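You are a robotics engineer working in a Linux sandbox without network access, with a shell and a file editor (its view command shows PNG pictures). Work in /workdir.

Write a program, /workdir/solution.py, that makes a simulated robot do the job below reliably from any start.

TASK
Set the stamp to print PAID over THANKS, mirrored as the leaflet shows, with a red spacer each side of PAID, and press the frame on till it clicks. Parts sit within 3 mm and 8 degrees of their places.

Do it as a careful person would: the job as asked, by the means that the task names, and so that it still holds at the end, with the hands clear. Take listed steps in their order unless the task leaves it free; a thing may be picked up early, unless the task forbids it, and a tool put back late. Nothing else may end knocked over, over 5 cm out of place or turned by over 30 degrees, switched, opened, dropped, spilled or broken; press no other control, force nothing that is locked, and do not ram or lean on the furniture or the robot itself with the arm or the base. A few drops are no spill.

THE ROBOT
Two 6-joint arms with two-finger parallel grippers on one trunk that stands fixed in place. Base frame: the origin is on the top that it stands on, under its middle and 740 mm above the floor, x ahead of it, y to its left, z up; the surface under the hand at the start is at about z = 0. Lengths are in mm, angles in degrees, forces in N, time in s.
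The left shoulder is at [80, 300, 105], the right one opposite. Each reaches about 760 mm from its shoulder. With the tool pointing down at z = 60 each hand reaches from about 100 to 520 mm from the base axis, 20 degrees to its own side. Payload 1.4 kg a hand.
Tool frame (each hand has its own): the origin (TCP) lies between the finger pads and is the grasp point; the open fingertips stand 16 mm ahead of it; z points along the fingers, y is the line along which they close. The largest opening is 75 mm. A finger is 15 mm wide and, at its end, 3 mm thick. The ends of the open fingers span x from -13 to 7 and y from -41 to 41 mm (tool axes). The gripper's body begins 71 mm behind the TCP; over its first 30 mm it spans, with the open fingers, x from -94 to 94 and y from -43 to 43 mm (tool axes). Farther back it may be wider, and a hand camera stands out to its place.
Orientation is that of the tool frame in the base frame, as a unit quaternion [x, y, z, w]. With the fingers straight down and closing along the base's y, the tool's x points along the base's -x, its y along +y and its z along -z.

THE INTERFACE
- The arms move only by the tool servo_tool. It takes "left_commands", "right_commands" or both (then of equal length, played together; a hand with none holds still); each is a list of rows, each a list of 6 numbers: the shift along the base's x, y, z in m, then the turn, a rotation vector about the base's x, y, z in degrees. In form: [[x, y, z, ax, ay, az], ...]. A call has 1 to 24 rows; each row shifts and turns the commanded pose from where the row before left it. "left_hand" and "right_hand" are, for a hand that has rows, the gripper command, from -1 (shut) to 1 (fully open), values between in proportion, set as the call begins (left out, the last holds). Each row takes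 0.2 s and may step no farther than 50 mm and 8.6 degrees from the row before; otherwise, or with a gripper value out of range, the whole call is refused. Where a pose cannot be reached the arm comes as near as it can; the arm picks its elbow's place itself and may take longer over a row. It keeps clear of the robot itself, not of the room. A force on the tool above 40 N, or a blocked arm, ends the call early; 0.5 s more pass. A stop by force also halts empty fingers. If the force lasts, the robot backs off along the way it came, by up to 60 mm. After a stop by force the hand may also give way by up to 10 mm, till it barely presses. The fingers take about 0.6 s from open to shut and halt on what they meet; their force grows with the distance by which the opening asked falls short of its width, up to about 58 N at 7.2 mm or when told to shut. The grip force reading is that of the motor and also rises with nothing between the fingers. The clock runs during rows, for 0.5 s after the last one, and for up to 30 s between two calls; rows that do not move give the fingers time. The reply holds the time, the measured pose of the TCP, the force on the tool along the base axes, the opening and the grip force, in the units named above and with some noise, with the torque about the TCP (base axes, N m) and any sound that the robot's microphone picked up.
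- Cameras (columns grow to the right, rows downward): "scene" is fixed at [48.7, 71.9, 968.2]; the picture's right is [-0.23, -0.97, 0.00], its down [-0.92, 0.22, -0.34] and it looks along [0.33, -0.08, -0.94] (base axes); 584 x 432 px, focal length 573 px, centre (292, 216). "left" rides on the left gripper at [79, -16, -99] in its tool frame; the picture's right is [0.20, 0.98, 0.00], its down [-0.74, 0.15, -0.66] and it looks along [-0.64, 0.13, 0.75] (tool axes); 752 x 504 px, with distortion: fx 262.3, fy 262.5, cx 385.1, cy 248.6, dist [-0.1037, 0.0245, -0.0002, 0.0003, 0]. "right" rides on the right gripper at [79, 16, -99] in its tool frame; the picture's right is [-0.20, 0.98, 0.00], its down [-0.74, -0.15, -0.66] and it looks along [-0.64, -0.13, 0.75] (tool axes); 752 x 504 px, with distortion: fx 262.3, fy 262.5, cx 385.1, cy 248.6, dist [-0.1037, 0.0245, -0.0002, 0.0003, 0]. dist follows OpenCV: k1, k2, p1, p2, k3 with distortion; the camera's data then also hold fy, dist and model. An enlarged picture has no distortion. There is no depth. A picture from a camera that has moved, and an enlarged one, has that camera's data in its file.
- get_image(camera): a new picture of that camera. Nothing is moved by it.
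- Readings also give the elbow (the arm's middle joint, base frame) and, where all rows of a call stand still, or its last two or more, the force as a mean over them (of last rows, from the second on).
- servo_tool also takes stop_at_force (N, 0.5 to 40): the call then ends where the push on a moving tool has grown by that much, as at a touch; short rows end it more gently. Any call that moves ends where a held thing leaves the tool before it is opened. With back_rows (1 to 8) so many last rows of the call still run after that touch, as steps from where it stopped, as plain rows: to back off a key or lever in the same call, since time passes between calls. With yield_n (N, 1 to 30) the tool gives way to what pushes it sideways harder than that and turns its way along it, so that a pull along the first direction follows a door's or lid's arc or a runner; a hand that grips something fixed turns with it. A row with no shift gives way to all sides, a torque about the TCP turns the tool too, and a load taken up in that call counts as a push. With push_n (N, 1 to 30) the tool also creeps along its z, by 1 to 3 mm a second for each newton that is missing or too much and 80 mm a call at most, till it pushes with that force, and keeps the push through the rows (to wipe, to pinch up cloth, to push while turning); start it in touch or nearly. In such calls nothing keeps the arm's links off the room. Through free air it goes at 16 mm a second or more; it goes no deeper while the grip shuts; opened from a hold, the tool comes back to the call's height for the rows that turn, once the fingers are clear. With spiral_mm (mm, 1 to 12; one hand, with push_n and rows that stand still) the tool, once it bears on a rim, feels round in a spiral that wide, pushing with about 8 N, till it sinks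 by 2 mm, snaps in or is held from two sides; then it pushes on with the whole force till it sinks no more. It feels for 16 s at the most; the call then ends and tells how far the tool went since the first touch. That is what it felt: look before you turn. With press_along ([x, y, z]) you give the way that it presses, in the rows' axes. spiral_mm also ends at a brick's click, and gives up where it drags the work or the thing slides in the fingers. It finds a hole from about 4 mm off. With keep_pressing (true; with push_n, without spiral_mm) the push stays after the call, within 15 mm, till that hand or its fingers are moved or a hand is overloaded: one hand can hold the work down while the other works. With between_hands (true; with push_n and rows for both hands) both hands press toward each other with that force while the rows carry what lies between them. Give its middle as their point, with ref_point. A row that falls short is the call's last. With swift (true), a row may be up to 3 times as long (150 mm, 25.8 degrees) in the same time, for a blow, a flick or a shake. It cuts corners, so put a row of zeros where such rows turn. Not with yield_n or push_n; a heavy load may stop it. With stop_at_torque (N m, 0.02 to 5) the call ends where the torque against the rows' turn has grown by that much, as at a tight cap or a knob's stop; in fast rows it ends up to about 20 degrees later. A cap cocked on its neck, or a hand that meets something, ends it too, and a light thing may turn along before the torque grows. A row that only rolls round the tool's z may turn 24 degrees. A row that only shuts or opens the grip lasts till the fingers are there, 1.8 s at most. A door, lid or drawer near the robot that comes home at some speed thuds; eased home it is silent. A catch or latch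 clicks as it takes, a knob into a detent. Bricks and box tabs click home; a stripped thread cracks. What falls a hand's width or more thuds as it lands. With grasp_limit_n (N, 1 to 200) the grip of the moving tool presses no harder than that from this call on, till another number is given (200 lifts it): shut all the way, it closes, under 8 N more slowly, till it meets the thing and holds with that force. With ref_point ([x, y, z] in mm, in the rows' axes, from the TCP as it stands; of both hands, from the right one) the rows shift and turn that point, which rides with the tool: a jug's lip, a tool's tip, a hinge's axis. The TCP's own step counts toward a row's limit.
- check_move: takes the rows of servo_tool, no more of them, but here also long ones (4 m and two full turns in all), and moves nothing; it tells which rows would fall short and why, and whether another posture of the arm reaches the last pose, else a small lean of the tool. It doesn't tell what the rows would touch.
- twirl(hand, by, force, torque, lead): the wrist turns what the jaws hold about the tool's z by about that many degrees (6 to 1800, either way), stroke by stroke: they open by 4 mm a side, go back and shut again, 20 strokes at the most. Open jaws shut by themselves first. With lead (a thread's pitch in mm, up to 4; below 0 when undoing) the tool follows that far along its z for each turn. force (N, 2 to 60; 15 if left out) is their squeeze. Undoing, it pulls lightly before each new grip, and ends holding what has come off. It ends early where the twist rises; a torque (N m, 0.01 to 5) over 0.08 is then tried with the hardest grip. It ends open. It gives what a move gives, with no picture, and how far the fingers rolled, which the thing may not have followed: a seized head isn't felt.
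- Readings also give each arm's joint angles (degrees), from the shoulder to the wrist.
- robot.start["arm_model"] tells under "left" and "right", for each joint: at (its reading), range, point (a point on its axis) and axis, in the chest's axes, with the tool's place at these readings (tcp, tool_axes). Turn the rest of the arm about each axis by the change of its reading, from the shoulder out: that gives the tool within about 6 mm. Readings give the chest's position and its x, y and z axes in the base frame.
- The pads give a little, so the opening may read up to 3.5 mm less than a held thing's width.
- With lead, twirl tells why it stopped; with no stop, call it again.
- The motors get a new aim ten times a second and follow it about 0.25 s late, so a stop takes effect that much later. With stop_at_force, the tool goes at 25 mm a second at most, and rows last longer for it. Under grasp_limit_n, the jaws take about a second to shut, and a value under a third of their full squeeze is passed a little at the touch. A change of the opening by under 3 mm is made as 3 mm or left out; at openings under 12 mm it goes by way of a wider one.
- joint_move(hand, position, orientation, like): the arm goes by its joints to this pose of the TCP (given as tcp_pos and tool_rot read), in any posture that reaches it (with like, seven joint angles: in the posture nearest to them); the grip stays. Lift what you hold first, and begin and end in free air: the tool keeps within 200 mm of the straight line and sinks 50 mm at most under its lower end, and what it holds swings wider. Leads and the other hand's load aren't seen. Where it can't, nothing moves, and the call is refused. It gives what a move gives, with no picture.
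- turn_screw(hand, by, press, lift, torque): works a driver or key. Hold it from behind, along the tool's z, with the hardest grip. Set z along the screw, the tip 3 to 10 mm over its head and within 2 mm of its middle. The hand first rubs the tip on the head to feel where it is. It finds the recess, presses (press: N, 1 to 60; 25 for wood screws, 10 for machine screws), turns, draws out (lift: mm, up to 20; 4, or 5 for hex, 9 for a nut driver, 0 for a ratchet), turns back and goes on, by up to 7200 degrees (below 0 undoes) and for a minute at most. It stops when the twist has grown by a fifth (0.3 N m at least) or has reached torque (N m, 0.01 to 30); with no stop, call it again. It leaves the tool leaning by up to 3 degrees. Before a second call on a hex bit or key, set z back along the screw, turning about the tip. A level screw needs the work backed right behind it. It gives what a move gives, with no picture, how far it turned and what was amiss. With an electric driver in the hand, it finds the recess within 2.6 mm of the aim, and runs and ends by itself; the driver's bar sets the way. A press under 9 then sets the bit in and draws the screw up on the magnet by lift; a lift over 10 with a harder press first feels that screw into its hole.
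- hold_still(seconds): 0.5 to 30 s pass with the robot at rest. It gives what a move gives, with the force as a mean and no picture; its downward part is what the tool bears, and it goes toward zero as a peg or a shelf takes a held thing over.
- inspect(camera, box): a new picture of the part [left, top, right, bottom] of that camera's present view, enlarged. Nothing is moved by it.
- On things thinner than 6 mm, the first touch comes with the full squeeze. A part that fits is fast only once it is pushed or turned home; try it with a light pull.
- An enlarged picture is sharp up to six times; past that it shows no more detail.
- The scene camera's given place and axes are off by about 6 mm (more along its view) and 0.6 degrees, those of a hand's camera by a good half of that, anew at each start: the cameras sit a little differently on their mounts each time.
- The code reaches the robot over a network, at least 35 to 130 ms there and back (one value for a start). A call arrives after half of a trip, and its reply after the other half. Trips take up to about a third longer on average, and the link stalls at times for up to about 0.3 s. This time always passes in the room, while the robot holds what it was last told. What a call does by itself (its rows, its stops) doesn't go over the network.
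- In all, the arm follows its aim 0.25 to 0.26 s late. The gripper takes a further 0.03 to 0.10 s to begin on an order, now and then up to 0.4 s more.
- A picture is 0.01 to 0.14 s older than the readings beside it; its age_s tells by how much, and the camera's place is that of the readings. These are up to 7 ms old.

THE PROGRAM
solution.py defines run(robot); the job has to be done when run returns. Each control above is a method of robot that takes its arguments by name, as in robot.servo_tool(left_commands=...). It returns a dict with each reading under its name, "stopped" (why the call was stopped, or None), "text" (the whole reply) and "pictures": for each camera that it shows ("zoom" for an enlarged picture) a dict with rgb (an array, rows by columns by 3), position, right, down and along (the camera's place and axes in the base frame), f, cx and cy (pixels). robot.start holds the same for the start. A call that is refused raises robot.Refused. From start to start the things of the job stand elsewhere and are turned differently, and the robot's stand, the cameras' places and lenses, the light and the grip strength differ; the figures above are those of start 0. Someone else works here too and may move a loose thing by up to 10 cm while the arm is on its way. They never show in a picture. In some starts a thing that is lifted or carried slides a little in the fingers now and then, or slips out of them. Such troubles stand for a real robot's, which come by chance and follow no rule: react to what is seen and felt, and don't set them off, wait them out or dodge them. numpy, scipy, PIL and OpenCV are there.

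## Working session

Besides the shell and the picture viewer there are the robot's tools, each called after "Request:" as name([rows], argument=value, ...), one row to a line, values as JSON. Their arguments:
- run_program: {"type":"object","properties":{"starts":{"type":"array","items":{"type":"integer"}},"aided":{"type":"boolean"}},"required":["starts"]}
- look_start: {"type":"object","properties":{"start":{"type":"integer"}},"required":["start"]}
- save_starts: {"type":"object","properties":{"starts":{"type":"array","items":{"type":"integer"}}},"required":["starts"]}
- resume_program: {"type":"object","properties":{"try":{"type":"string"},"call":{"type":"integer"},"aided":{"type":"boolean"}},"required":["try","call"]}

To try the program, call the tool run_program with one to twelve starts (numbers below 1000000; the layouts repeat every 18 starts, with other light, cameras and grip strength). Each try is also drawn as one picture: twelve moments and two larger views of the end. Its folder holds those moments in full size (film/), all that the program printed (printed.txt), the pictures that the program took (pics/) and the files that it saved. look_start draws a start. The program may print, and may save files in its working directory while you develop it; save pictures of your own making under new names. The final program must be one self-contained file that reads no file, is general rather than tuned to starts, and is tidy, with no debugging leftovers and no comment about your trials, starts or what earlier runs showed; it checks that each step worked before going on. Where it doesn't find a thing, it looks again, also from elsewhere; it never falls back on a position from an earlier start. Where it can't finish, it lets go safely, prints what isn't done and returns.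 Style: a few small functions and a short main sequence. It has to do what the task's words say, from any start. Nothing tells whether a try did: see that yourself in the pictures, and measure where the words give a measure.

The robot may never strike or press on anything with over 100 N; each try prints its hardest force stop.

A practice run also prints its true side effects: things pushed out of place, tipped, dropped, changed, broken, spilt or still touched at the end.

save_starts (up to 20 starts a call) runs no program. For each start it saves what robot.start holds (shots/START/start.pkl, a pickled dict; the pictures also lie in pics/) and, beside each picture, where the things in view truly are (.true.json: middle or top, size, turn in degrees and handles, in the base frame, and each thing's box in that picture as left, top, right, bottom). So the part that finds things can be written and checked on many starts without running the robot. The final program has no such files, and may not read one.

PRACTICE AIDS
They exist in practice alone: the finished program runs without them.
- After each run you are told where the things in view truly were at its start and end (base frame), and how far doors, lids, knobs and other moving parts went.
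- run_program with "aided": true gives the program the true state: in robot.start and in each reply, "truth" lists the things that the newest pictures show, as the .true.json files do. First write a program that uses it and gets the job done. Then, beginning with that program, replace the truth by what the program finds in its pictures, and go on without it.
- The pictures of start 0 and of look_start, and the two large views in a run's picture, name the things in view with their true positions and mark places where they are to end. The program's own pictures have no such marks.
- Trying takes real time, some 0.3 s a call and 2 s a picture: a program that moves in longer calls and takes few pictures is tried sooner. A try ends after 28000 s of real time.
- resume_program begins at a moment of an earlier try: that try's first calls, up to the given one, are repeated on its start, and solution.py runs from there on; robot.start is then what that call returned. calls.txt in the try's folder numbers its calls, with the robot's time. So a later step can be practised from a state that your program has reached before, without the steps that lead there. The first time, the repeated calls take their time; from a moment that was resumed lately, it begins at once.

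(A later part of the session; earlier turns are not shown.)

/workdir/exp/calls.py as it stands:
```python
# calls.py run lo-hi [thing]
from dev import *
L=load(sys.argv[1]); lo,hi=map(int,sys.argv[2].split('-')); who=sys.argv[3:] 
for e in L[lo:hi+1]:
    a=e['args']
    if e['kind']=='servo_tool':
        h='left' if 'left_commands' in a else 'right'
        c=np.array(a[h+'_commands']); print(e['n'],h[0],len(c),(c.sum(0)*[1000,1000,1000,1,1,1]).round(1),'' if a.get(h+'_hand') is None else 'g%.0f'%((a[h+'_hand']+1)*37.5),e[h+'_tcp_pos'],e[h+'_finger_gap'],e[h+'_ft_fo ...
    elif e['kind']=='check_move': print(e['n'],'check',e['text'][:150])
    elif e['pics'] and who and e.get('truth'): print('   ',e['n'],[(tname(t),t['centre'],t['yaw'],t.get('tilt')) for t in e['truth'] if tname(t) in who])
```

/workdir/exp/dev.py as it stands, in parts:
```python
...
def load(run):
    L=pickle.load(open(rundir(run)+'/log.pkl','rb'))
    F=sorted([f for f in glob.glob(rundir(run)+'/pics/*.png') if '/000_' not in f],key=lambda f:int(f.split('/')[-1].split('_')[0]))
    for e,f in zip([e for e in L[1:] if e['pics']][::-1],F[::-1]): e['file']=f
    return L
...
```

Request:
run_program(starts=[33,39,41,45,18,28,29,31,32,34,38,24], aided=true)

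```text
start 33: the program ran to its end; ended at 1426 s after 1343 calls; force stops 0; side effects: none; picture: runs/024_start33/film.png
truly, at the start (base frame, mm): stamp mount middle [346.0, 146.0, 18.0], turned -14.0 degrees; blank spacer middle [460.0, 16.0, 19.0], turned -116.0 degrees; letter p block middle [383.0, 51.0, 7.0], turned 90.0 degrees; letter a block middle [310.0, -13.0, 21.0], turned 16.0 degrees; letter i block middle [303.0, -246.0, 13.0], turned -62.0 degrees; letter d block middle [40.0, -162.0, 13.0], turned 15.0 degrees; blank spacer middle [326.0, -137.0, 19.0], turned 15.0 degrees; letter t block middle [193.0, -27.0, 7.0], turned -2.0 degrees; letter h block middle [464.0, -67.0, 21.0], turned -40.0 degrees; letter a block middle [424.0, -221.0, 21.0], turned 32.0 degrees; letter n block middle [428.0, -23.0, 21.0], turned 112.0 degrees; letter k block middle [232.0, 21.0, 21.0], turned 8.0 degrees; letter s block middle [158.0, -13.0, 13.0], turned -37.0 degrees; type frame middle [509.0, -154.0, 13.0], turned -127.0 degrees; letter l block middle [365.0, -128.0, 21.0], turned 176.0 degrees; stamp leaflet middle [627.0, 285.0, 133.0], turned -90.0 degrees
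truly, at the end (base frame, mm): stamp mount middle [346.0, 146.0, 18.0], turned -14.0 degrees; blank spacer middle [315.0, 169.0, 37.0], turned 166.0 degrees; letter p block middle [369.0, 156.0, 39.0], turned -14.0 degrees; letter a block middle [356.0, 159.0, 39.0], turned -14.0 degrees; letter i block middle [342.0, 162.0, 39.0], turned -14.0 degrees; letter d block middle [329.0, 166.0, 39.0], turned -14.0 degrees; blank spacer middle [383.0, 153.0, 37.0], turned 166.0 degrees; letter t block middle [375.0, 123.0, 39.0], turned -14.0 degrees; letter h block middle [362.0, 126.0, 39.0], turned -14.0 degrees; letter a block middle [348.0, 129.0, 39.0], turned -14.0 degrees; letter n block middle [335.0, 133.0, 39.0], turned -14.0 degrees; letter k block middle [321.0, 136.0, 39.0], turned -14.0 degrees; letter s block middle [307.0, 140.0, 39.0], turned -14.0 degrees; type frame middle [346.0, 146.0, 40.0], turned -14.0 degrees; letter l block middle [365.0, -128.0, 21.0], turned 175.0 degrees; type board middle [370.0, -100.0, 4.0], turned -90.0 degrees
Done: the blocks are in and the frame has clicked.
calls 1344 cpu 264

start 39: the program ran to its end; ended at 1662 s after 1631 calls; force stops 0; side effects: none; picture: runs/024_start39/film.png
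truly, at the start (base frame, mm): stamp mount middle [329.0, 18.0, 18.0], turned 166.0 degrees; blank spacer middle [508.0, -320.0, 19.0], turned 174.0 degrees; letter p block middle [349.0, -190.0, 21.0], turned 70.0 degrees; letter a block middle [430.0, -255.0, 21.0], turned 35.0 degrees; letter i block middle [289.0, -344.0, 13.0], turned -69.0 degrees; blank spacer middle [406.0, -52.0, 7.0], turned -85.0 degrees; letter t block middle [76.0, -134.0, 13.0], turned 82.0 degrees; letter h block middle [350.0, -323.0, 21.0], turned 115.0 degrees; letter a block middle [499.0, -102.0, 21.0], turned 22.0 degrees; letter n block middle [452.0, -299.0, 21.0], turned -28.0 degrees; letter k block middle [399.0, -219.0, 21.0], turned -176.0 degrees; letter s block middle [174.0, -88.0, 13.0], turned 60.0 degrees; type frame middle [485.0, -200.0, 13.0], turned -90.0 degrees; letter l block middle [365.0, -228.0, 21.0], turned 176.0 degrees; type board middle [370.0, -200.0, 4.0], turned -90.0 degrees; letter e block middle [310.0, -172.0, 21.0], turned -91.0 degrees
truly, at the end (base frame, mm): stamp mount middle [329.0, 18.0, 18.0], turned 166.0 degrees; blank spacer middle [298.0, 42.0, 37.0], turned -14.0 degrees; letter p block middle [353.0, 28.0, 39.0], turned -14.0 degrees; letter a block middle [339.0, 31.0, 39.0], turned -14.0 degrees; letter i block middle [325.0, 35.0, 39.0], turned -14.0 degrees; letter d block middle [312.0, 38.0, 39.0], turned -14.0 degrees; blank spacer middle [367.0, 24.0, 37.0], turned 166.0 degrees; letter t block middle [76.0, -134.0, 13.0], turned 82.0 degrees; letter h block middle [350.0, -324.0, 21.0], turned 116.0 degrees; letter a block middle [267.0, 347.0, 13.0], turned 45.0 degrees; letter n block middle [452.0, -300.0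, 21.0], turned -28.0 degrees; letter k block middle [173.0, 75.0, 7.0], turned 125.0 degrees; letter s block middle [291.0, 12.0, 39.0], turned 166.0 degrees; type frame middle [485.0, -201.0, 13.0], turned -90.0 degrees; letter l block middle [365.0, -229.0, 21.0], turned 176.0 degrees; letter e block middle [309.0, -173.0, 21.0], turned -91.0 degrees
RuntimeError('too many setbacks')
calls 1632 cpu 360

start 41: the program ran to its end; ended at 735 s after 873 calls; force stops 0; side effects: none; picture: runs/024_start41/film.png
truly, at the start (base frame, mm): blank spacer middle [380.0, -137.0, 11.0], turned 153.0 degrees; letter p block middle [162.0, -77.0, 21.0], turned 118.0 degrees; letter a block middle [197.0, -197.0, 8.0], turned -8.0 degrees; letter i block middle [-87.0, 45.0, 13.0], turned 82.0 degrees; letter d block middle [73.0, -58.0, 21.0], turned -21.0 degrees; blank spacer middle [209.0, 69.0, 19.0], turned -177.0 degrees; letter t block middle [87.0, 51.0, 21.0], turned 56.0 degrees; letter h block middle [309.0, -164.0, 21.0], turned 159.0 degrees; letter a block middle [168.0, 68.0, 21.0], turned -175.0 degrees; letter n block middle [266.0, 98.0, 8.0], turned 0.0 degrees; letter k block middle [340.0, -95.0, 21.0], turned 35.0 degrees; letter s block middle [85.0, 16.0, 21.0], turned -13.0 degrees; type frame middle [327.0, -14.0, 13.0], turned 92.0 degrees; stamp leaflet middle [482.0, 212.0, 133.0], turned -90.0 degrees; letter l block middle [215.0, -78.0, 21.0], turned 176.0 degrees; type board middle [220.0, -50.0, 4.0], turned -90.0 degrees
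truly, at the end (base frame, mm): stamp mount middle [198.0, 236.0, 18.0], turned -31.0 degrees; blank spacer middle [380.0, -137.0, 11.0], turned 153.0 degrees; letter p block middle [162.0, -77.0, 21.0], turned 118.0 degrees; letter a block middle [197.0, -197.0, 8.0], turned -8.0 degrees; letter i block middle [-87.0, 45.0, 13.0], turned 82.0 degrees; letter d block middle [73.0, -58.0, 21.0], turned -21.0 degrees; blank spacer middle [276.0, 347.0, 11.0], turned -107.0 degrees; letter t block middle [87.0, 51.0, 21.0], turned 56.0 degrees; letter h block middle [309.0, -164.0, 21.0], turned 159.0 degrees; letter a block middle [168.0, 68.0, 21.0], turned -175.0 degrees; letter n block middle [266.0, 98.0, 8.0], turned 0.0 degrees; letter k block middle [340.0, -95.0, 21.0], turned 35.0 degrees; letter s block middle [85.0, 16.0, 21.0], turned -13.0 degrees; type frame middle [327.0, -14.0, 13.0], turned 92.0 degrees; stamp leaflet middle [482.0, 212.0, 133.0], turned -90.0 degrees; letter l block middle [215.0, -78.0, 21.0], turned 176.0 degrees
Not done: the spacer did not enter the channel. Still to go in: spacer, D, I, A, P, spacer, S, K, N, A, H, T, frame.
calls 874 cpu 129

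start 45: the program ran to its end; ended at 1368 s after 1280 calls; force stops 0; side effects: none; picture: runs/024_start45/film.png
truly, at the start (base frame, mm): stamp mount middle [285.0, 198.0, 18.0], turned 58.0 degrees; blank spacer middle [302.0, -17.0, 19.0], turned 77.0 degrees; letter p block middle [452.0, -138.0, 21.0], turned -35.0 degrees; letter a block middle [268.0, -129.0, 21.0], turned -99.0 degrees; letter i block middle [80.0, 30.0, 13.0], turned -42.0 degrees; letter d block middle [138.0, -51.0, 13.0], turned -135.0 degrees; blank spacer middle [269.0, 62.0, 19.0], turned -34.0 degrees; letter t block middle [174.0, 55.0, 21.0], turned -75.0 degrees; letter h block middle [402.0, -171.0, 21.0], turned -53.0 degrees; letter a block middle [355.0, -164.0, 21.0], turned 33.0 degrees; letter n block middle [430.0, 61.0, 21.0], turned -165.0 degrees; letter k block middle [287.0, -169.0, 21.0], turned -14.0 degrees; letter s block middle [33.0, -160.0, 13.0], turned 42.0 degrees; type frame middle [435.0, -50.0, 13.0], turned -90.0 degrees; stamp leaflet middle [570.0, 220.0, 133.0], turned -90.0 degrees; letter l block middle [315.0, -78.0, 21.0], turned 176.0 degrees
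truly, at the end (base frame, mm): stamp mount middle [285.0, 198.0, 18.0], turned 58.0 degrees; blank spacer middle [290.0, 235.0, 37.0], turned -122.0 degrees; letter p block middle [283.0, 223.0, 39.0], turned 58.0 degrees; letter a block middle [301.0, 195.0, 39.0], turned 58.0 degrees; letter i block middle [268.0, 200.0, 39.0], turned 58.0 degrees; letter d block middle [260.0, 188.0, 39.0], turned 58.0 degrees; blank spacer middle [253.0, 176.0, 37.0], turned 58.0 degrees; letter t block middle [317.0, 219.0, 39.0], turned 58.0 degrees; letter h block middle [309.0, 207.0, 39.0], turned -122.0 degrees; letter a block middle [275.0, 212.0, 39.0], turned 58.0 degrees; letter n block middle [294.0, 183.0, 39.0], turned -122.0 degrees; letter k block middle [286.0, 171.0, 39.0], turned 58.0 degrees; letter s block middle [279.0, 159.0, 39.0], turned 58.0 degrees; type frame middle [285.0, 198.0, 40.0], turned 58.0 degrees; letter l block middle [317.0, -77.0, 21.0], turned 175.0 degrees; stamp leaflet middle [570.0, 220.0, 133.0], turned -90.0 degrees
Done: the blocks are in and the frame has clicked.
calls 1281 cpu 289

start 18: the program ran to its end; ended at 1638 s after 1502 calls; force stops 0; side effects: none; picture: runs/024_start18/film.png
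truly, at the start (base frame, mm): stamp mount middle [336.0, 84.0, 18.0], turned -28.0 degrees; blank spacer middle [388.0, 0.0, 7.0], turned -9.0 degrees; letter p block middle [489.0, 3.0, 7.0], turned -168.0 degrees; letter a block middle [477.0, -249.0, 21.0], turned -79.0 degrees; letter i block middle [263.0, -268.0, 21.0], turned 28.0 degrees; letter d block middle [88.0, -117.0, 13.0], turned 53.0 degrees; blank spacer middle [484.0, -65.0, 19.0], turned 79.0 degrees; letter t block middle [111.0, -45.0, 13.0], turned 151.0 degrees; letter h block middle [408.0, -270.0, 21.0], turned 86.0 degrees; letter a block middle [389.0, -59.0, 21.0], turned 76.0 degrees; letter n block middle [314.0, -183.0, 21.0], turned -108.0 degrees; letter k block middle [341.0, -99.0, 21.0], turned 35.0 degrees; letter s block middle [162.0, -233.0, 13.0], turned 100.0 degrees; type frame middle [454.0, -128.0, 13.0], turned 1.0 degrees; letter l block middle [365.0, -178.0, 21.0], turned 176.0 degrees; type board middle [370.0, -150.0, 4.0], turned -90.0 degrees
truly, at the end (base frame, mm): stamp mount middle [336.0, 84.0, 18.0], turned -28.0 degrees; blank spacer middle [374.0, 82.0, 37.0], turned 151.0 degrees; letter p block middle [361.0, 89.0, 39.0], turned -28.0 degrees; letter a block middle [334.0, 68.0, 39.0], turned -28.0 degrees; letter i block middle [337.0, 102.0, 39.0], turned 152.0 degrees; letter d block middle [324.0, 108.0, 39.0], turned -28.0 degrees; blank spacer middle [312.0, 115.0, 37.0], turned 152.0 degrees; letter t block middle [359.0, 54.0, 39.0], turned -28.0 degrees; letter h block middle [347.0, 61.0, 39.0], turned 152.0 degrees; letter a block middle [349.0, 95.0, 39.0], turned -28.0 degrees; letter n block middle [322.0, 74.0, 39.0], turned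 -28.0 degrees; letter k block middle [310.0, 81.0, 39.0], turned -28.0 degrees; letter s block middle [297.0, 88.0, 39.0], turned 152.0 degrees; type frame middle [336.0, 84.0, 40.0], turned 151.0 degrees; letter l block middle [365.0, -178.0, 21.0], turned 176.0 degrees; letter e block middle [310.0, -122.0, 21.0], turned -91.0 degrees
Done: the blocks are in and the frame has clicked.
calls 1503 cpu 297

start 28: the program ran to its end; ended at 1783 s after 1710 calls; force stops 0; side effects: none; picture: runs/024_start28/film.png
truly, at the start (base frame, mm): stamp mount middle [285.0, 102.0, 18.0], turned 32.0 degrees; blank spacer middle [342.0, -89.0, 19.0], turned 180.0 degrees; letter p block middle [397.0, -40.0, 21.0], turned 61.0 degrees; letter a block middle [427.0, -262.0, 21.0], turned -139.0 degrees; letter i block middle [248.0, -63.0, 21.0], turned -166.0 degrees; letter d block middle [177.0, -237.0, 21.0], turned -114.0 degrees; blank spacer middle [326.0, -290.0, 8.0], turned 176.0 degrees; letter t block middle [101.0, -83.0, 13.0], turned 112.0 degrees; letter h block middle [290.0, -138.0, 21.0], turned 166.0 degrees; letter a block middle [308.0, -97.0, 21.0], turned -120.0 degrees; letter n block middle [418.0, -228.0, 21.0], turned -112.0 degrees; letter k block middle [427.0, -5.0, 8.0], turned 180.0 degrees; letter s block middle [260.0, -223.0, 21.0], turned -19.0 degrees; type frame middle [435.0, -150.0, 13.0], turned -90.0 degrees; letter l block middle [315.0, -178.0, 21.0], turned 176.0 degrees; type board middle [320.0, -150.0, 4.0], turned -90.0 degrees
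truly, at the end (base frame, mm): stamp mount middle [284.0, 102.0, 18.0], turned 32.0 degrees; blank spacer middle [245.0, 96.0, 37.0], turned 32.0 degrees; letter p block middle [293.0, 125.0, 39.0], turned 32.0 degrees; letter a block middle [298.0, 92.0, 39.0], turned 31.0 degrees; letter i block middle [269.0, 111.0, 39.0], turned -148.0 degrees; letter d block middle [257.0, 103.0, 39.0], turned 32.0 degrees; blank spacer middle [305.0, 133.0, 37.0], turned 32.0 degrees; letter t block middle [322.0, 107.0, 39.0], turned 32.0 degrees; letter h block middle [310.0, 99.0, 39.0], turned 32.0 degrees; letter a block middle [281.0, 118.0, 39.0], turned 32.0 degrees; letter n block middle [286.0, 85.0, 39.0], turned 32.0 degrees; letter k block middle [274.0, 77.0, 39.0], turned 32.0 degrees; letter s block middle [262.0, 70.0, 39.0], turned -148.0 degrees; type frame middle [284.0, 102.0, 40.0], turned 31.0 degrees; letter l block middle [315.0, -178.0, 21.0], turned 176.0 degrees; type board middle [320.0, -150.0, 4.0], turned -90.0 degrees
Done: the blocks are in and the frame has clicked.
calls 1711 cpu 365

start 29: the program ran to its end; ended at 1852 s after 1775 calls; force stops 0; side effects: none; picture: runs/024_start29/film.png
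truly, at the start (base frame, mm): stamp mount middle [296.0, 164.0, 18.0], turned 154.0 degrees; blank spacer middle [423.0, -8.0, 7.0], turned 7.0 degrees; letter p block middle [404.0, -192.0, 21.0], turned -45.0 degrees; letter a block middle [383.0, -235.0, 21.0], turned -3.0 degrees; letter i block middle [137.0, 8.0, 13.0], turned 22.0 degrees; letter d block middle [280.0, -112.0, 21.0], turned 78.0 degrees; blank spacer middle [376.0, -104.0, 19.0], turned 78.0 degrees; letter t block middle [200.0, -235.0, 7.0], turned -83.0 degrees; letter h block middle [340.0, -137.0, 21.0], turned -85.0 degrees; letter a block middle [356.0, -4.0, 8.0], turned -7.0 degrees; letter n block middle [398.0, -274.0, 21.0], turned 158.0 degrees; letter k block middle [489.0, -230.0, 21.0], turned 117.0 degrees; letter s block middle [190.0, -145.0, 13.0], turned 95.0 degrees; type frame middle [485.0, -150.0, 13.0], turned -90.0 degrees; letter l block middle [365.0, -178.0, 21.0], turned 176.0 degrees; type board middle [370.0, -150.0, 4.0], turned -90.0 degrees
truly, at the end (base frame, mm): stamp mount middle [296.0, 164.0, 18.0], turned 154.0 degrees; blank spacer middle [333.0, 163.0, 37.0], turned 154.0 degrees; letter p block middle [321.0, 169.0, 39.0], turned -26.0 degrees; letter a block middle [308.0, 176.0, 39.0], turned -26.0 degrees; letter i block middle [295.0, 182.0, 39.0], turned 154.0 degrees; letter d block middle [283.0, 188.0, 39.0], turned -26.0 degrees; blank spacer middle [270.0, 194.0, 37.0], turned 154.0 degrees; letter t block middle [320.0, 135.0, 39.0], turned -24.0 degrees; letter h block middle [307.0, 141.0, 39.0], turned 155.0 degrees; letter a block middle [295.0, 148.0, 39.0], turned -25.0 degrees; letter n block middle [282.0, 154.0, 39.0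], turned -26.0 degrees; letter k block middle [269.0, 160.0, 39.0], turned -26.0 degrees; letter s block middle [257.0, 166.0, 39.0], turned 155.0 degrees; type frame middle [296.0, 164.0, 40.0], turned 154.0 degrees; letter l block middle [365.0, -178.0, 21.0], turned 176.0 degrees; letter e block middle [310.0, -122.0, 21.0], turned -91.0 degrees
Done: the blocks are in and the frame has clicked.
calls 1776 cpu 325

start 31: the program ran to its end; ended at 1799 s after 1617 calls; force stops 0; side effects: none; picture: runs/024_start31/film.png
truly, at the start (base frame, mm): stamp mount middle [311.0, 120.0, 18.0], turned 174.0 degrees; blank spacer middle [443.0, -1.0, 19.0], turned -18.0 degrees; letter p block middle [343.0, -69.0, 21.0], turned -153.0 degrees; letter a block middle [457.0, -67.0, 21.0], turned -154.0 degrees; letter i block middle [259.0, -251.0, 8.0], turned 30.0 degrees; letter d block middle [283.0, -249.0, 13.0], turned 141.0 degrees; blank spacer middle [329.0, -110.0, 19.0], turned -106.0 degrees; letter t block middle [201.0, -59.0, 7.0], turned -102.0 degrees; letter h block middle [332.0, -235.0, 13.0], turned 79.0 degrees; letter a block middle [413.0, -89.0, 21.0], turned -180.0 degrees; letter n block middle [365.0, -184.0, 21.0], turned -174.0 degrees; letter k block middle [416.0, -199.0, 21.0], turned -17.0 degrees; letter s block middle [80.0, -50.0, 13.0], turned -88.0 degrees; type frame middle [500.0, -179.0, 13.0], turned 11.0 degrees; letter l block middle [365.0, -128.0, 21.0], turned 176.0 degrees; type board middle [370.0, -100.0, 4.0], turned -90.0 degrees
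truly, at the end (base frame, mm): stamp mount middle [311.0, 120.0, 18.0], turned 174.0 degrees; blank spacer middle [277.0, 139.0, 37.0], turned 174.0 degrees; letter p block middle [333.0, 133.0, 39.0], turned -6.0 degrees; letter a block middle [315.0, 104.0, 39.0], turned -6.0 degrees; letter i block middle [305.0, 136.0, 39.0], turned 174.0 degrees; letter d block middle [291.0, 138.0, 39.0], turned -6.0 degrees; blank spacer middle [347.0, 131.0, 37.0], turned -6.0 degrees; letter t block middle [343.0, 101.0, 39.0], turned -6.0 degrees; letter h block middle [329.0, 102.0, 39.0], turned 174.0 degrees; letter a block middle [319.0, 135.0, 39.0], turned -6.0 degrees; letter n block middle [301.0, 105.0, 39.0], turned -6.0 degrees; letter k block middle [288.0, 107.0, 39.0], turned -6.0 degrees; letter s block middle [274.0, 108.0, 39.0], turned 174.0 degrees; type frame middle [311.0, 120.0, 40.0], turned 174.0 degrees; letter l block middle [364.0, -128.0, 21.0], turned 176.0 degrees; type board middle [369.0, -100.0, 4.0], turned -90.0 degrees
Done: the blocks are in and the frame has clicked.
calls 1618 cpu 329

start 32: the program ran to its end; ended at 1570 s after 1476 calls; force stops 0; side effects: none; picture: runs/024_start32/film.png
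truly, at the start (base frame, mm): stamp mount middle [208.0, 153.0, 18.0], turned 149.0 degrees; blank spacer middle [322.0, -192.0, 19.0], turned -159.0 degrees; letter p block middle [425.0, 52.0, 7.0], turned -164.0 degrees; letter a block middle [283.0, -221.0, 21.0], turned -100.0 degrees; letter d block middle [184.0, -166.0, 21.0], turned 76.0 degrees; blank spacer middle [281.0, -126.0, 19.0], turned 109.0 degrees; letter h block middle [338.0, -64.0, 21.0], turned -75.0 degrees; letter a block middle [376.0, -221.0, 21.0], turned 111.0 degrees; letter n block middle [446.0, -191.0, 21.0], turned 29.0 degrees; letter k block middle [411.0, -243.0, 7.0], turned -14.0 degrees; letter s block middle [79.0, -69.0, 13.0], turned 1.0 degrees; type frame middle [408.0, -71.0, 13.0], turned -67.0 degrees; stamp leaflet middle [580.0, 193.0, 133.0], turned -89.0 degrees; letter l block middle [315.0, -128.0, 21.0], turned 176.0 degrees; type board middle [320.0, -100.0, 4.0], turned -90.0 degrees; letter e block middle [260.0, -72.0, 21.0], turned -91.0 degrees
truly, at the end (base frame, mm): stamp mount middle [207.0, 153.0, 18.0], turned 149.0 degrees; blank spacer middle [245.0, 148.0, 37.0], turned -31.0 degrees; letter p block middle [233.0, 156.0, 39.0], turned -31.0 degrees; letter a block middle [221.0, 163.0, 39.0], turned -31.0 degrees; letter i block middle [209.0, 170.0, 39.0], turned -31.0 degrees; letter d block middle [196.0, 177.0, 39.0], turned -31.0 degrees; blank spacer middle [185.0, 184.0, 37.0], turned 149.0 degrees; letter t block middle [229.0, 122.0, 39.0], turned -30.0 degrees; letter h block middle [217.0, 129.0, 39.0], turned -31.0 degrees; letter a block middle [205.0, 136.0, 39.0], turned -31.0 degrees; letter n block middle [193.0, 143.0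, 39.0], turned -31.0 degrees; letter k block middle [181.0, 151.0, 39.0], turned -31.0 degrees; letter s block middle [169.0, 158.0, 39.0], turned 149.0 degrees; type frame middle [233.0, -350.0, 5.0], turned 158.0 degrees; letter l block middle [315.0, -130.0, 21.0], turned 176.0 degrees; type board middle [320.0, -102.0, 4.0], turned -90.0 degrees
Not done: no room for the frame. Still to go in: frame.
calls 1477 cpu 366

start 34: the program ran to its end; ended at 1605 s after 1583 calls; force stops 0; side effects: none; picture: runs/024_start34/film.png
truly, at the start (base frame, mm): stamp mount middle [352.0, 128.0, 18.0], turned 49.0 degrees; blank spacer middle [407.0, -71.0, 19.0], turned 170.0 degrees; letter p block middle [473.0, 15.0, 21.0], turned -56.0 degrees; letter a block middle [434.0, -29.0, 21.0], turned 39.0 degrees; letter i block middle [198.0, -214.0, 7.0], turned 94.0 degrees; letter d block middle [251.0, -144.0, 21.0], turned 169.0 degrees; blank spacer middle [360.0, 45.0, 7.0], turned -107.0 degrees; letter t block middle [295.0, -217.0, 21.0], turned -97.0 degrees; letter h block middle [507.0, -209.0, 21.0], turned 47.0 degrees; letter a block middle [344.0, -65.0, 21.0], turned 136.0 degrees; letter n block middle [414.0, -126.0, 21.0], turned 51.0 degrees; letter k block middle [326.0, -201.0, 21.0], turned 84.0 degrees; letter s block middle [154.0, -228.0, 13.0], turned 109.0 degrees; type frame middle [510.0, -127.0, 13.0], turned 134.0 degrees; letter l block middle [365.0, -128.0, 21.0], turned 176.0 degrees; stamp leaflet middle [625.0, 253.0, 133.0], turned -89.0 degrees
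truly, at the end (base frame, mm): stamp mount middle [352.0, 128.0, 18.0], turned 49.0 degrees; blank spacer middle [316.0, 111.0, 37.0], turned 49.0 degrees; letter p block middle [363.0, 165.0, 39.0], turned 49.0 degrees; letter a block middle [251.0, 193.0, 13.0], turned -30.0 degrees; letter i block middle [335.0, 132.0, 39.0], turned -131.0 degrees; letter d block middle [325.0, 122.0, 39.0], turned 49.0 degrees; blank spacer middle [269.0, 349.0, 11.0], turned -166.0 degrees; letter t block middle [295.0, -217.0, 21.0], turned -97.0 degrees; letter h block middle [507.0, -209.0, 21.0], turned 47.0 degrees; letter a block middle [348.0, 147.0, 33.0], turned -50.0 degrees; letter n block middle [414.0, -126.0, 21.0], turned 51.0 degrees; letter k block middle [326.0, -201.0, 21.0], turned 84.0 degrees; letter s block middle [154.0, -228.0, 13.0], turned 109.0 degrees; type frame middle [510.0, -127.0, 13.0], turned 134.0 degrees; letter l block middle [365.0, -128.0, 21.0], turned 176.0 degrees; type board middle [370.0, -100.0, 4.0], turned -90.0 degrees
Not done: the A did not enter the channel. Still to go in: A, P, spacer, S, K, N, A, H, T, frame.
calls 1584 cpu 323

start 38: the program ran to its end; ended at 1731 s after 1534 calls; force stops 0; side effects: none; picture: runs/024_start38/film.png
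truly, at the start (base frame, mm): stamp mount middle [293.0, 79.0, 18.0], turned 55.0 degrees; blank spacer middle [419.0, -58.0, 19.0], turned -141.0 degrees; letter p block middle [426.0, -201.0, 21.0], turned 59.0 degrees; letter a block middle [416.0, -141.0, 21.0], turned -171.0 degrees; letter i block middle [165.0, -36.0, 13.0], turned 45.0 degrees; blank spacer middle [346.0, -295.0, 7.0], turned -110.0 degrees; letter t block middle [302.0, -198.0, 21.0], turned -62.0 degrees; letter h block middle [364.0, -220.0, 21.0], turned -12.0 degrees; letter a block middle [198.0, -27.0, 7.0], turned 171.0 degrees; letter n block middle [547.0, -270.0, 8.0], turned -93.0 degrees; letter k block middle [310.0, -234.0, 21.0], turned -83.0 degrees; letter s block middle [301.0, -37.0, 21.0], turned 64.0 degrees; type frame middle [506.0, -166.0, 13.0], turned 175.0 degrees; letter l block middle [365.0, -178.0, 21.0], turned 176.0 degrees; type board middle [370.0, -150.0, 4.0], turned -90.0 degrees; letter e block middle [310.0, -122.0, 21.0], turned -91.0 degrees
truly, at the end (base frame, mm): stamp mount middle [293.0, 79.0, 18.0], turned 55.0 degrees; blank spacer middle [326.0, 99.0, 37.0], turned -125.0 degrees; letter p block middle [294.0, 53.0, 39.0], turned -125.0 degrees; letter a block middle [302.0, 65.0, 39.0], turned -125.0 degrees; letter i block middle [310.0, 76.0, 39.0], turned -125.0 degrees; letter d block middle [319.0, 87.0, 39.0], turned -125.0 degrees; blank spacer middle [286.0, 42.0, 37.0], turned 55.0 degrees; letter t block middle [261.0, 60.0, 39.0], turned -125.0 degrees; letter h block middle [269.0, 71.0, 39.0], turned 55.0 degrees; letter a block middle [277.0, 82.0, 39.0], turned -125.0 degrees; letter n block middle [285.0, 94.0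, 39.0], turned 55.0 degrees; letter k block middle [293.0, 105.0, 39.0], turned -125.0 degrees; letter s block middle [301.0, 117.0, 39.0], turned 55.0 degrees; type frame middle [293.0, 79.0, 40.0], turned -125.0 degrees; letter l block middle [365.0, -181.0, 21.0], turned 176.0 degrees; letter e block middle [309.0, -126.0, 21.0], turned -91.0 degrees
Done: the blocks are in and the frame has clicked.
calls 1535 cpu 329

start 24: the program ran to its end; ended at 1592 s after 1554 calls; force stops 0; side effects: none; picture: runs/024_start24/film.png
truly, at the start (base frame, mm): stamp mount middle [261.0, 198.0, 18.0], turned -49.0 degrees; blank spacer middle [386.0, -22.0, 19.0], turned 51.0 degrees; letter p block middle [367.0, 19.0, 21.0], turned 16.0 degrees; letter a block middle [497.0, -46.0, 21.0], turned 105.0 degrees; letter i block middle [109.0, -91.0, 13.0], turned -63.0 degrees; letter d block middle [223.0, -167.0, 21.0], turned 114.0 degrees; blank spacer middle [401.0, -148.0, 19.0], turned 32.0 degrees; letter t block middle [197.0, 9.0, 7.0], turned 107.0 degrees; letter h block middle [328.0, 48.0, 7.0], turned -103.0 degrees; letter a block middle [409.0, -192.0, 21.0], turned 104.0 degrees; letter n block middle [315.0, -23.0, 21.0], turned 44.0 degrees; letter k block middle [372.0, -188.0, 21.0], turned -144.0 degrees; letter s block middle [163.0, -205.0, 13.0], turned 34.0 degrees; type frame middle [491.0, -127.0, 13.0], turned 93.0 degrees; stamp leaflet middle [538.0, 256.0, 133.0], turned -93.0 degrees; letter l block middle [365.0, -128.0, 21.0], turned 176.0 degrees
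truly, at the end (base frame, mm): stamp mount middle [261.0, 198.0, 18.0], turned -49.0 degrees; blank spacer middle [249.0, 236.0, 37.0], turned 131.0 degrees; letter p block middle [286.0, 193.0, 39.0], turned -49.0 degrees; letter a block middle [277.0, 204.0, 39.0], turned -49.0 degrees; letter i block middle [268.0, 214.0, 39.0], turned -49.0 degrees; letter d block middle [258.0, 225.0, 39.0], turned -49.0 degrees; blank spacer middle [296.0, 182.0, 37.0], turned 131.0 degrees; letter t block middle [272.0, 162.0, 39.0], turned -49.0 degrees; letter h block middle [263.0, 173.0, 39.0], turned 131.0 degrees; letter a block middle [254.0, 183.0, 39.0], turned -49.0 degrees; letter n block middle [244.0, 194.0, 39.0], turned 131.0 degrees; letter k block middle [235.0, 205.0, 39.0], turned -49.0 degrees; letter s block middle [226.0, 215.0, 39.0], turned 131.0 degrees; type frame middle [261.0, 198.0, 40.0], turned -49.0 degrees; letter l block middle [364.0, -128.0, 21.0], turned 176.0 degrees; stamp leaflet middle [538.0, 256.0, 133.0], turned -93.0 degrees
Done: the blocks are in and the frame has clicked.
calls 1555 cpu 324
```

```bash
cd /workdir; for s in 39 41 32 34 33 45 18 28 29 31 38 24; do d=runs/024_start$s; echo "== $s: $(grep -E "SETBACK|Traceback|Error" $d/dbg.txt | sed 's/SETBACK //; s/the //g' | cut -c1-60 | tr '\n' ';')"; done
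```

```text
== 39: 283 left arm has no way there;294 left arm has no way there;436 left arm has no way there;446 left arm has no way there;499 left arm has no way there;595 left arm has no way there;605 left arm has no way there;653 A is not in fingers;768 left arm has no way there;780 left arm has no way there;801 A is not in fingers;870 left arm has no way there;1391 left arm has no way there;1402 left arm has no way there;1452 left arm has no way there;1462 left arm has no way there;1513 left arm has no way there;1523 left arm has no way there;1573 left arm has no way there;1583 left arm has no way there;1631 K is not in fingers;Traceback (most recent call last):;    if len(SETBACKS) > 20: raise RuntimeError('too many setb;RuntimeError: too many setbacks;
== 41: 161 spacer did not enter channel;202 spacer did not enter channel;292 spacer did not enter channel;331 spacer did not enter channel;427 spacer did not enter channel;470 spacer did not enter channel;565 spacer did not enter channel;604 spacer did not enter channel;704 spacer did not enter channel;749 spacer did not enter channel;842 spacer did not enter channel;
== 32: 666 S is not in fingers;770 unread block is not where it was;1117 H is not in fingers;1389 no room for frame;1399 no room for frame;1407 no room for frame;1415 no room for frame;1423 no room for frame;1431 no room for frame;1439 no room for frame;1447 no room for frame;1455 no room for frame;1463 no room for frame;1471 no room for frame;1473 no room for frame;1476 frame is not in fingers;
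== 34: 821 spacer did not enter channel;932 no P is in sight;1035 A did not enter channel;1074 A did not enter channel;1157 A did not enter channel;1196 A did not enter channel;1278 A did not enter channel;1329 A did not enter channel;1423 A did not enter channel;1462 A did not enter channel;1555 A did not enter channel;
== 33: 205 right hand did not get down to D;543 unread block is not where it was;608 unread block is not where it was;
== 45: 218 left hand did not get down to I;380 A is not in fingers;664 S is not where it was;791 left arm has no way there;
== 18: 1213 T is not in fingers;1226 T is not where it was;
== 28: 210 right hand did not get down to D;226 D is not where it was;241 P is not where it was;531 left hand did not get down to D;1116 mount is not where it was;
== 29: 294 I is not where it was;539 left arm has no way there;549 left arm has no way there;
== 31: 195 right hand has no grip on D;211 D is not where it was;268 left arm has no way there;292 right hand did not get down to unread block;387 left arm has no way there;914 left arm has no way there;924 left arm has no way there;1579 frame did not click;
== 38: 218 right hand did not get down to D;228 left arm has no way there;301 left hand did not get down to unread block;314 right arm has no way there;1168 unread block is not where it was;
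== 24: 476 spacer is not where it was;746 mount is not where it was;1109 P is not where it was;1122 P is not where it was;
```

```bash
cd /workdir; awk '$1<260' runs/024_start41/dbg.txt | cut -c1-200 | head -80
```

```text
95 things H[300, -163, 19] frame[315, -17, 12] P[157, -82, 20] L[221, -86, 19] E[153, -26, 19] S[89, 8, 18] spacer[212, 66, 17] T[91, 43, 18] K[338, -98, 20] spacer[366, -132, 9] D[76, -71, 18] unread
102   find spacer  -0.8  -1.0 | 0.62 0.0
106 take left spacer 214.7  64.2   8.8 | 1.0
123 grip   0.2  -0.6   0.4  -0.2   0.3   0.2 |
126 load spacer   1.2   4.5  21.9 |  -0.5   5.1  -0.9   0.0  -0.2   0.0 | 0.91 14.2 
130 load spacer   1.2   4.5  22.0 |  -0.3   0.3   0.3   0.0  -0.0   0.0 | 0.91 14.2 
133 align  -0.2  -1.1   1.8   0.2   0.5  -0.1 |  -0.1   0.0   0.2 |
135 align   0.4   2.0   0.2  -0.1  -0.5   0.2 |  -1.1  -0.7   1.1 |
137 align  -0.5   1.8  -0.5  -0.2  -0.6   0.3 |  -0.1  -0.5   0.9 |
139 align  -1.3   1.0  -1.1  -0.4   0.3  -0.0 |  -1.2   0.6  -0.5 |
141 align  -1.0   0.3  -1.0  -0.3   0.3  -0.0 |   1.1   0.9  -0.3 |
141 sink   3.4   0.3  12.5  -0.3   2.8  -0.0 |   1.1   0.9  -0.3 | 1.5
143 sink   5.0   0.4   9.8  -0.2   2.3  -0.0 |   0.8  -0.2   2.1 | 1.5
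145 sink   4.7   0.2   9.0   0.1   2.0  -0.1 |   1.0  -1.0   6.6 | 1.5
147 sink   4.7   0.2   8.9   0.1   2.0  -0.2 |   1.6  -0.4   6.9 | 1.5
149 sink   4.7   0.2   8.9   0.2   1.9  -0.2 |   2.2  -0.8   6.7 | 1.5
151 sink   4.6   0.2   8.8   0.2   1.9  -0.2 |   2.3  -0.3   5.7 | 1.5
153 sink   4.6   0.2   8.9   0.2   1.9  -0.2 |   1.9  -0.1   5.3 | 1.5
155 sink   4.6   0.2   8.8   0.2   1.9  -0.2 |   2.5  -0.8   6.1 | 1.5
157 sink   4.6   0.2   8.8   0.2   1.9  -0.2 |   2.1  -0.2   7.0 | 1.5
161 SETBACK the spacer did not enter the channel
170   find spacer  -0.9   0.8 | 0.71 0.0
171 load spacer   1.2   4.5  22.0 |  -0.0  -0.0  -0.0   0.0  -0.1   0.0 | 0.91 14.2 
175 load spacer   1.2   4.6  22.0 |  -0.1   0.5   0.3  -0.0   0.2   0.0 | 0.92 14.2 
178 align   0.2   0.8   1.3   0.0   0.6   0.0 |   0.9   0.1   0.1 |
180 align   0.3   1.0   0.2   0.0  -0.4   0.1 |  -0.6   0.4   1.2 |
182 align   0.2   0.7   0.1  -0.0  -0.2   0.0 |  -0.2   0.2  -0.3 |
182 sink   4.7   0.7  13.6  -0.0   2.3   0.0 |  -0.2   0.2  -0.3 | 1.5
184 sink   3.5   0.2  10.3  -0.0   2.6  -0.1 |   1.2   0.6   2.4 | 1.5
186 sink   3.4   0.2  10.2  -0.0   2.6  -0.1 |   1.7  -0.2   7.9 | 1.5
188 sink   3.4   0.2  10.2   0.0   2.6  -0.1 |   2.5  -1.7   8.3 | 1.5
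190 sink   3.4   0.2  10.3   0.0   2.6  -0.1 |   2.3  -1.8   6.6 | 1.5
192 sink   3.4   0.2  10.2   0.1   2.6  -0.1 |   2.5  -0.9   8.1 | 1.5
194 sink   3.4   0.2  10.2   0.1   2.6  -0.1 |   3.0  -1.2   8.0 | 1.5
196 sink   2.7   0.1  10.4   0.1   2.9  -0.2 |   2.4  -0.7   7.1 | 1.5
198 sink   2.6   0.1  10.4   0.0   2.9  -0.1 |   1.5  -0.6   6.2 | 1.5
202 SETBACK the spacer did not enter the channel
211   find spacer  -0.0   0.7 | 0.72 0.0
212 load spacer   1.2   4.6  22.0 |   0.0  -0.0   0.1   0.0  -0.2   0.0 | 0.92 14.2 
217 load spacer   1.2   4.6  22.0 |   0.0   0.0   0.0   0.0   0.1   0.0 | 0.94 14.2 
243 take left spacer 280.9 352.0  -1.1 | 1.0
258 grip  -0.6   0.0  -0.4   0.0   0.3   0.2 |
```

```bash
cd /workdir/exp; cat show.py raw.py; python calls.py 24:41 143-150 spacer mount | cut -c1-250; python calls.py 24:41 0-12 | cut -c1-200; python show.py 24:41 2 4 6 122 126 145 s=.5 c=3
```

```text
# show.py run n1 n2 ... : pictures with noted fits
from dev import *
run=sys.argv[1]; L=load(run); a=sys.argv[2:]; s=.5; c=4
ns=[]
for x in a:
    if x.startswith('s='): s=float(x[2:])
    elif x.startswith('c='): c=int(x[2:])
    elif '-' in x: lo,hi=map(int,x.split('-')); ns+=[e['n'] for e in L[lo:hi+1] if 'T' in e.get('notes',{})]
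    else: ns.append(max(e['n'] for e in L[:int(x)+1] if e['pics']))
ims=[]
for n in ns:
    e=L[n]; v=mkview(run,e); im=np.ascontiguousarray(v.rgb[...,::-1]); txt=str(n)
    for k,val in e['notes'].items():
        if k.startswith('fit'): im=draw(v,k[3:].rstrip('0123456789'),val[0],im); txt+=f' {k[3:9]} {val[1]:.2f}'
    cv2.putText(im,txt,(5,28),0,.9,(0,255,255),2); ims.append(im)
sheet(ims,min(c,len(ims)),s=s)
from dev import *
run=sys.argv[1]; ims=[]; cache={}; W=500
for a in sys.argv[2:]:
    s,n=a.split(':'); r=f'{run}:{s}'
    if r not in cache: cache={r:load(r)}
    e=cache[r][int(n)]; v=mkview(r,e); k,(T,sh)=[(k,val) for k,val in e['notes'].items() if k.startswith('fit')][0]; name=k[3:].rstrip('0123456789')
    im=np.ascontiguousarray(v.rgb[...,::-1]); uv=v.pixels(T[:3,3]); h=int(v.scale(T[:3,3])*(SHAPES[name].radius+2))
    im=cv2.resize(cv2.getRectSubPix(im,(2*h,2*h),tuple(map(float,uv))),(W,W),interpolation=cv2.INTER_CUBIC)
    im=(255*(im/255.)**.75).astype('u1'); cv2.putText(im,a,(3,16),0,.55,(0,255,255),2); ims.append(im)
sheet(ims,3)
    143 [('mount', [199.0, 235.0, 18.0], -32.0, 0), ('spacer', [380.0, -137.0, 11.0], 153.0, 0), ('spacer', [181.0, 265.0, 46.0], 149.0, 2)]
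144 l 3 [-0.2 -0.2 -6.  -0.   0.  -0. ]  [188.1, 259.0, 52.4] 14.2 [1.0, -1.0, 6.6]  
    145 [('mount', [199.0, 235.0, 18.0], -32.0, 0), ('spacer', [380.0, -137.0, 11.0], 153.0, 0), ('spacer', [181.0, 265.0, 46.0], 149.0, 2)]
146 l 1 [-0.1 -0.1 -0.  -0.   0.  -0. ]  [188.0, 258.8, 52.3] 14.2 [1.6, -0.4, 6.9]  
    147 [('mount', [199.0, 235.0, 18.0], -32.0, 0), ('spacer', [380.0, -137.0, 11.0], 153.0, 0), ('spacer', [181.0, 265.0, 46.0], 149.0, 2)]
148 l 1 [-0.1 -0.1 -0.  -0.   0.  -0. ]  [187.9, 258.8, 52.3] 14.2 [2.2, -0.8, 6.7]  
    149 [('mount', [199.0, 235.0, 18.0], -32.0, 0), ('spacer', [380.0, -137.0, 11.0], 153.0, 0), ('spacer', [181.0, 265.0, 46.0], 149.0, 2)]
150 l 1 [-0.1 -0.1 -0.  -0.   0.  -0. ]  [187.8, 258.5, 52.3] 14.2 [2.3, -0.3, 5.7]  
1 l 9 [-186.4 -185.7  -14.7   -0.7   -0.9  -62. ] g75 [200.2, 36.4, 109.1] 74.9 [1.2, -2.1, 0.3]  
3 l 5 [111.4 100.3   0.8  -0.1  -0.3  29. ] g75 [311.8, 137.7, 107.6] 74.9 [-1.5, -0.4, 0.0]  
5 l 6 [ 47.9 162.3   2.4  -0.2   0.1  33.1] g75 [362.2, 301.6, 115.9] 74.9 [-2.5, -0.5, -2.2]  
7 check every row is in reach
8 l 17 [-99.3  52.9   9.4  -2.4  -0.   14.9] g75 [261.0, 351.4, 122.6] 74.9 [-0.9, 0.5, -1.5]  
9 r 9 [-144.7  226.3   -7.6    0.6   -2.    49.9] g75 [253.9, -70.6, 110.5] 74.9 [1.6, 2.1, 1.0]  
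11 r 5 [  77.7 -102.5   -0.5   -0.    -0.1  -24.9] g75 [328.5, -172.2, 107.5] 74.9 [-2.3, -1.5, -0.6]  
```

View /workdir/pics/m.png

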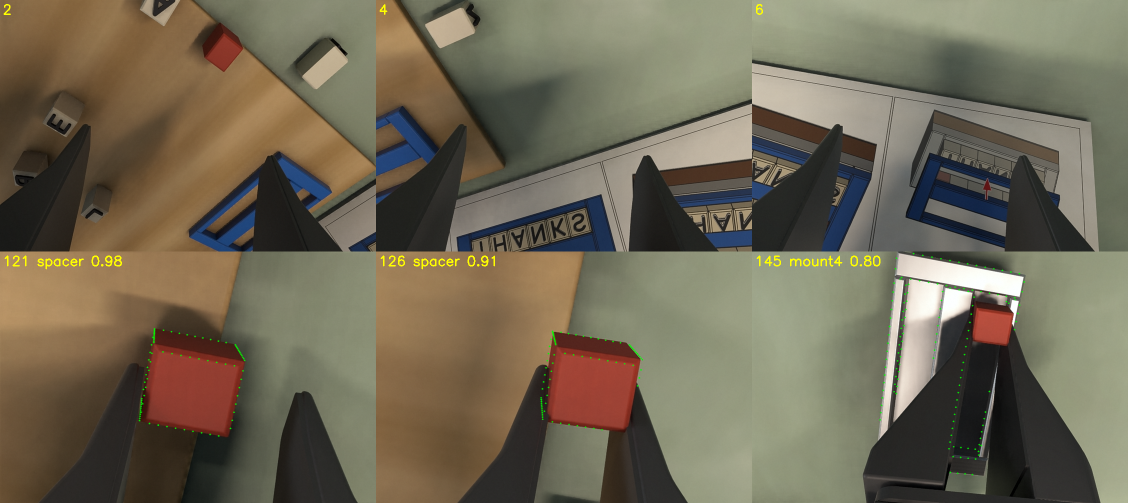

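```bash
cd /workdir/exp; python last.py 024_start41 | cut -c1-150; python - <<'E'
import cv2,glob,numpy as np
f=sorted(glob.glob('/workdir/runs/024_start41/film/*.png')); print(f)
import pickle
L=pickle.load(open('/workdir/runs/024_start41/log.pkl','rb'))
for n in (146,186,275,315,410): 
    e=[x for x in L[:n+1] if x['kind']=='servo_tool'][-1]; print(e['n'],e['clock'],e['left_tcp_pos'],e['left_tool_rot'],e['left_joint angles'],e['left_wrist_torque'],e['left_ft_force'])
E
```

```text
41 141 sp FAIL est  4.6  0.2  8.8 r 0.2 p 1.9 w-0.2 tru  4.7  0.4  9.0 t2 w 1 -> hand   1.2  4.5 22.0 lean -24.3 gap 14.2
41 182 sp FAIL est  2.6  0.1 10.4 r 0.0 p 2.9 w-0.1 tru  1.7 -0.3  9.0 t2 w 1 -> hand   1.2  4.6 22.0 lean -24.2 gap 14.2
41 272 sp FAIL est  2.8 -0.1 10.4 r 0.0 p 2.8 w-0.1 tru  3.0 -0.7  9.0 t1 w 1 -> hand   1.1  4.7 21.5 lean -23.2 gap 14.2
41 311 sp FAIL est  5.3  0.4 10.6 r-0.0 p 3.0 w-0.4 tru  3.4  0.7  9.0 t2 w 1 -> hand   1.1  4.7 21.4 lean -23.2 gap 14.2
41 407 sp FAIL est  4.2  0.4 10.6 r 0.5 p 3.4 w-0.5 tru  3.4  0.7  9.0 t2 w 2 -> hand   1.2  4.5 21.7 lean -23.3 gap 14.2
41 450 sp FAIL est  4.2  0.6  8.8 r 0.4 p 2.1 w-0.4 tru  4.7  0.4  9.0 t2 w 1 -> hand   1.2  4.6 21.7 lean -23.3 gap 14.2
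41 545 sp FAIL est  3.8  0.2  8.6 r 0.3 p 1.9 w 0.1 tru  3.9 -0.1  9.0 t2 w 2 -> hand   0.9  4.7 21.8 lean -24.2 gap 14.2
41 584 sp FAIL est  3.5 -0.3  9.0 r 0.4 p 1.1 w 0.2 tru  3.0 -0.7  9.0 t1 w 2 -> hand   1.1  4.6 21.5 lean -24.3 gap 14.2
41 684 sp FAIL est  5.1 -0.0 10.0 r-0.2 p 2.5 w 0.1 tru  4.7 -0.4  8.0 t1 w 1 -> hand  -0.4  4.6 21.5 lean -23.1 gap 14.2
41 729 sp FAIL est  6.2 -0.2 10.3 r-0.0 p 2.9 w-0.3 tru  4.7 -0.4  9.0 t2 w 1 -> hand  -0.2  4.6 21.2 lean -23.3 gap 14.2
41 822 sp FAIL est  4.6 -0.0 10.4 r-0.0 p 2.6 w 0.1 tru  4.2  0.4  9.0 t2 w 1 -> hand   1.3  4.7 21.8 lean -24.1 gap 14.2
['/workdir/runs/024_start41/film/00_0s.png', '/workdir/runs/024_start41/film/01_38s.png', '/workdir/runs/024_start41/film/02_62s.png', '/workdir/runs/024_start41/film/03_102s.png', '/workdir/runs/024_start41/film/04_132s.png', '/workdir/runs/024_start41/film/05_185s.png', '/workdir/runs/024_start41/film/06_230s.png', '/workdir/runs/024_start41/film/07_319s.png', '/workdir/runs/024_start41/film/08_394s.png', '/workdir/runs/024_start41/film/09_541s.png', '/workdir/runs/024_start41/film/10_635s.png', '/workdir/runs/024_start41/film/11_735s.png']
146 164.6 [188.0, 258.8, 52.3] [0.265, 0.937, 0.056, -0.221] [23.7, 8.0, 0.0, 123.9, 74.5, 92.8, -7.2] [0.0, -0.11, -0.02] [1.6, -0.4, 6.9]
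185 192.7 [185.8, 259.4, 52.0] [0.263, 0.939, 0.05, -0.215] [23.3, 6.6, 0.0, 124.8, 74.0, 92.3, -7.5] [-0.01, -0.09, -0.03] [1.7, -0.2, 7.9]
275 263.9 [186.2, 260.0, 52.0] [0.262, 0.941, 0.051, -0.206] [23.2, 5.7, 0.0, 125.3, 73.4, 92.5, -7.4] [0.05, -0.11, -0.02] [3.3, -2.4, 10.7]
314 292.3 [187.0, 259.9, 52.0] [0.263, 0.941, 0.048, -0.209] [23.0, 6.0, 0.0, 125.0, 73.6, 92.4, -7.7] [0.03, -0.13, 0.0] [2.2, -2.4, 8.9]
410 372.5 [186.7, 260.6, 52.1] [0.263, 0.94, 0.051, -0.211] [23.0, 6.2, 0.0, 124.9, 73.8, 92.5, -7.7] [-0.02, -0.07, -0.02] [2.3, -1.0, 7.8]
```

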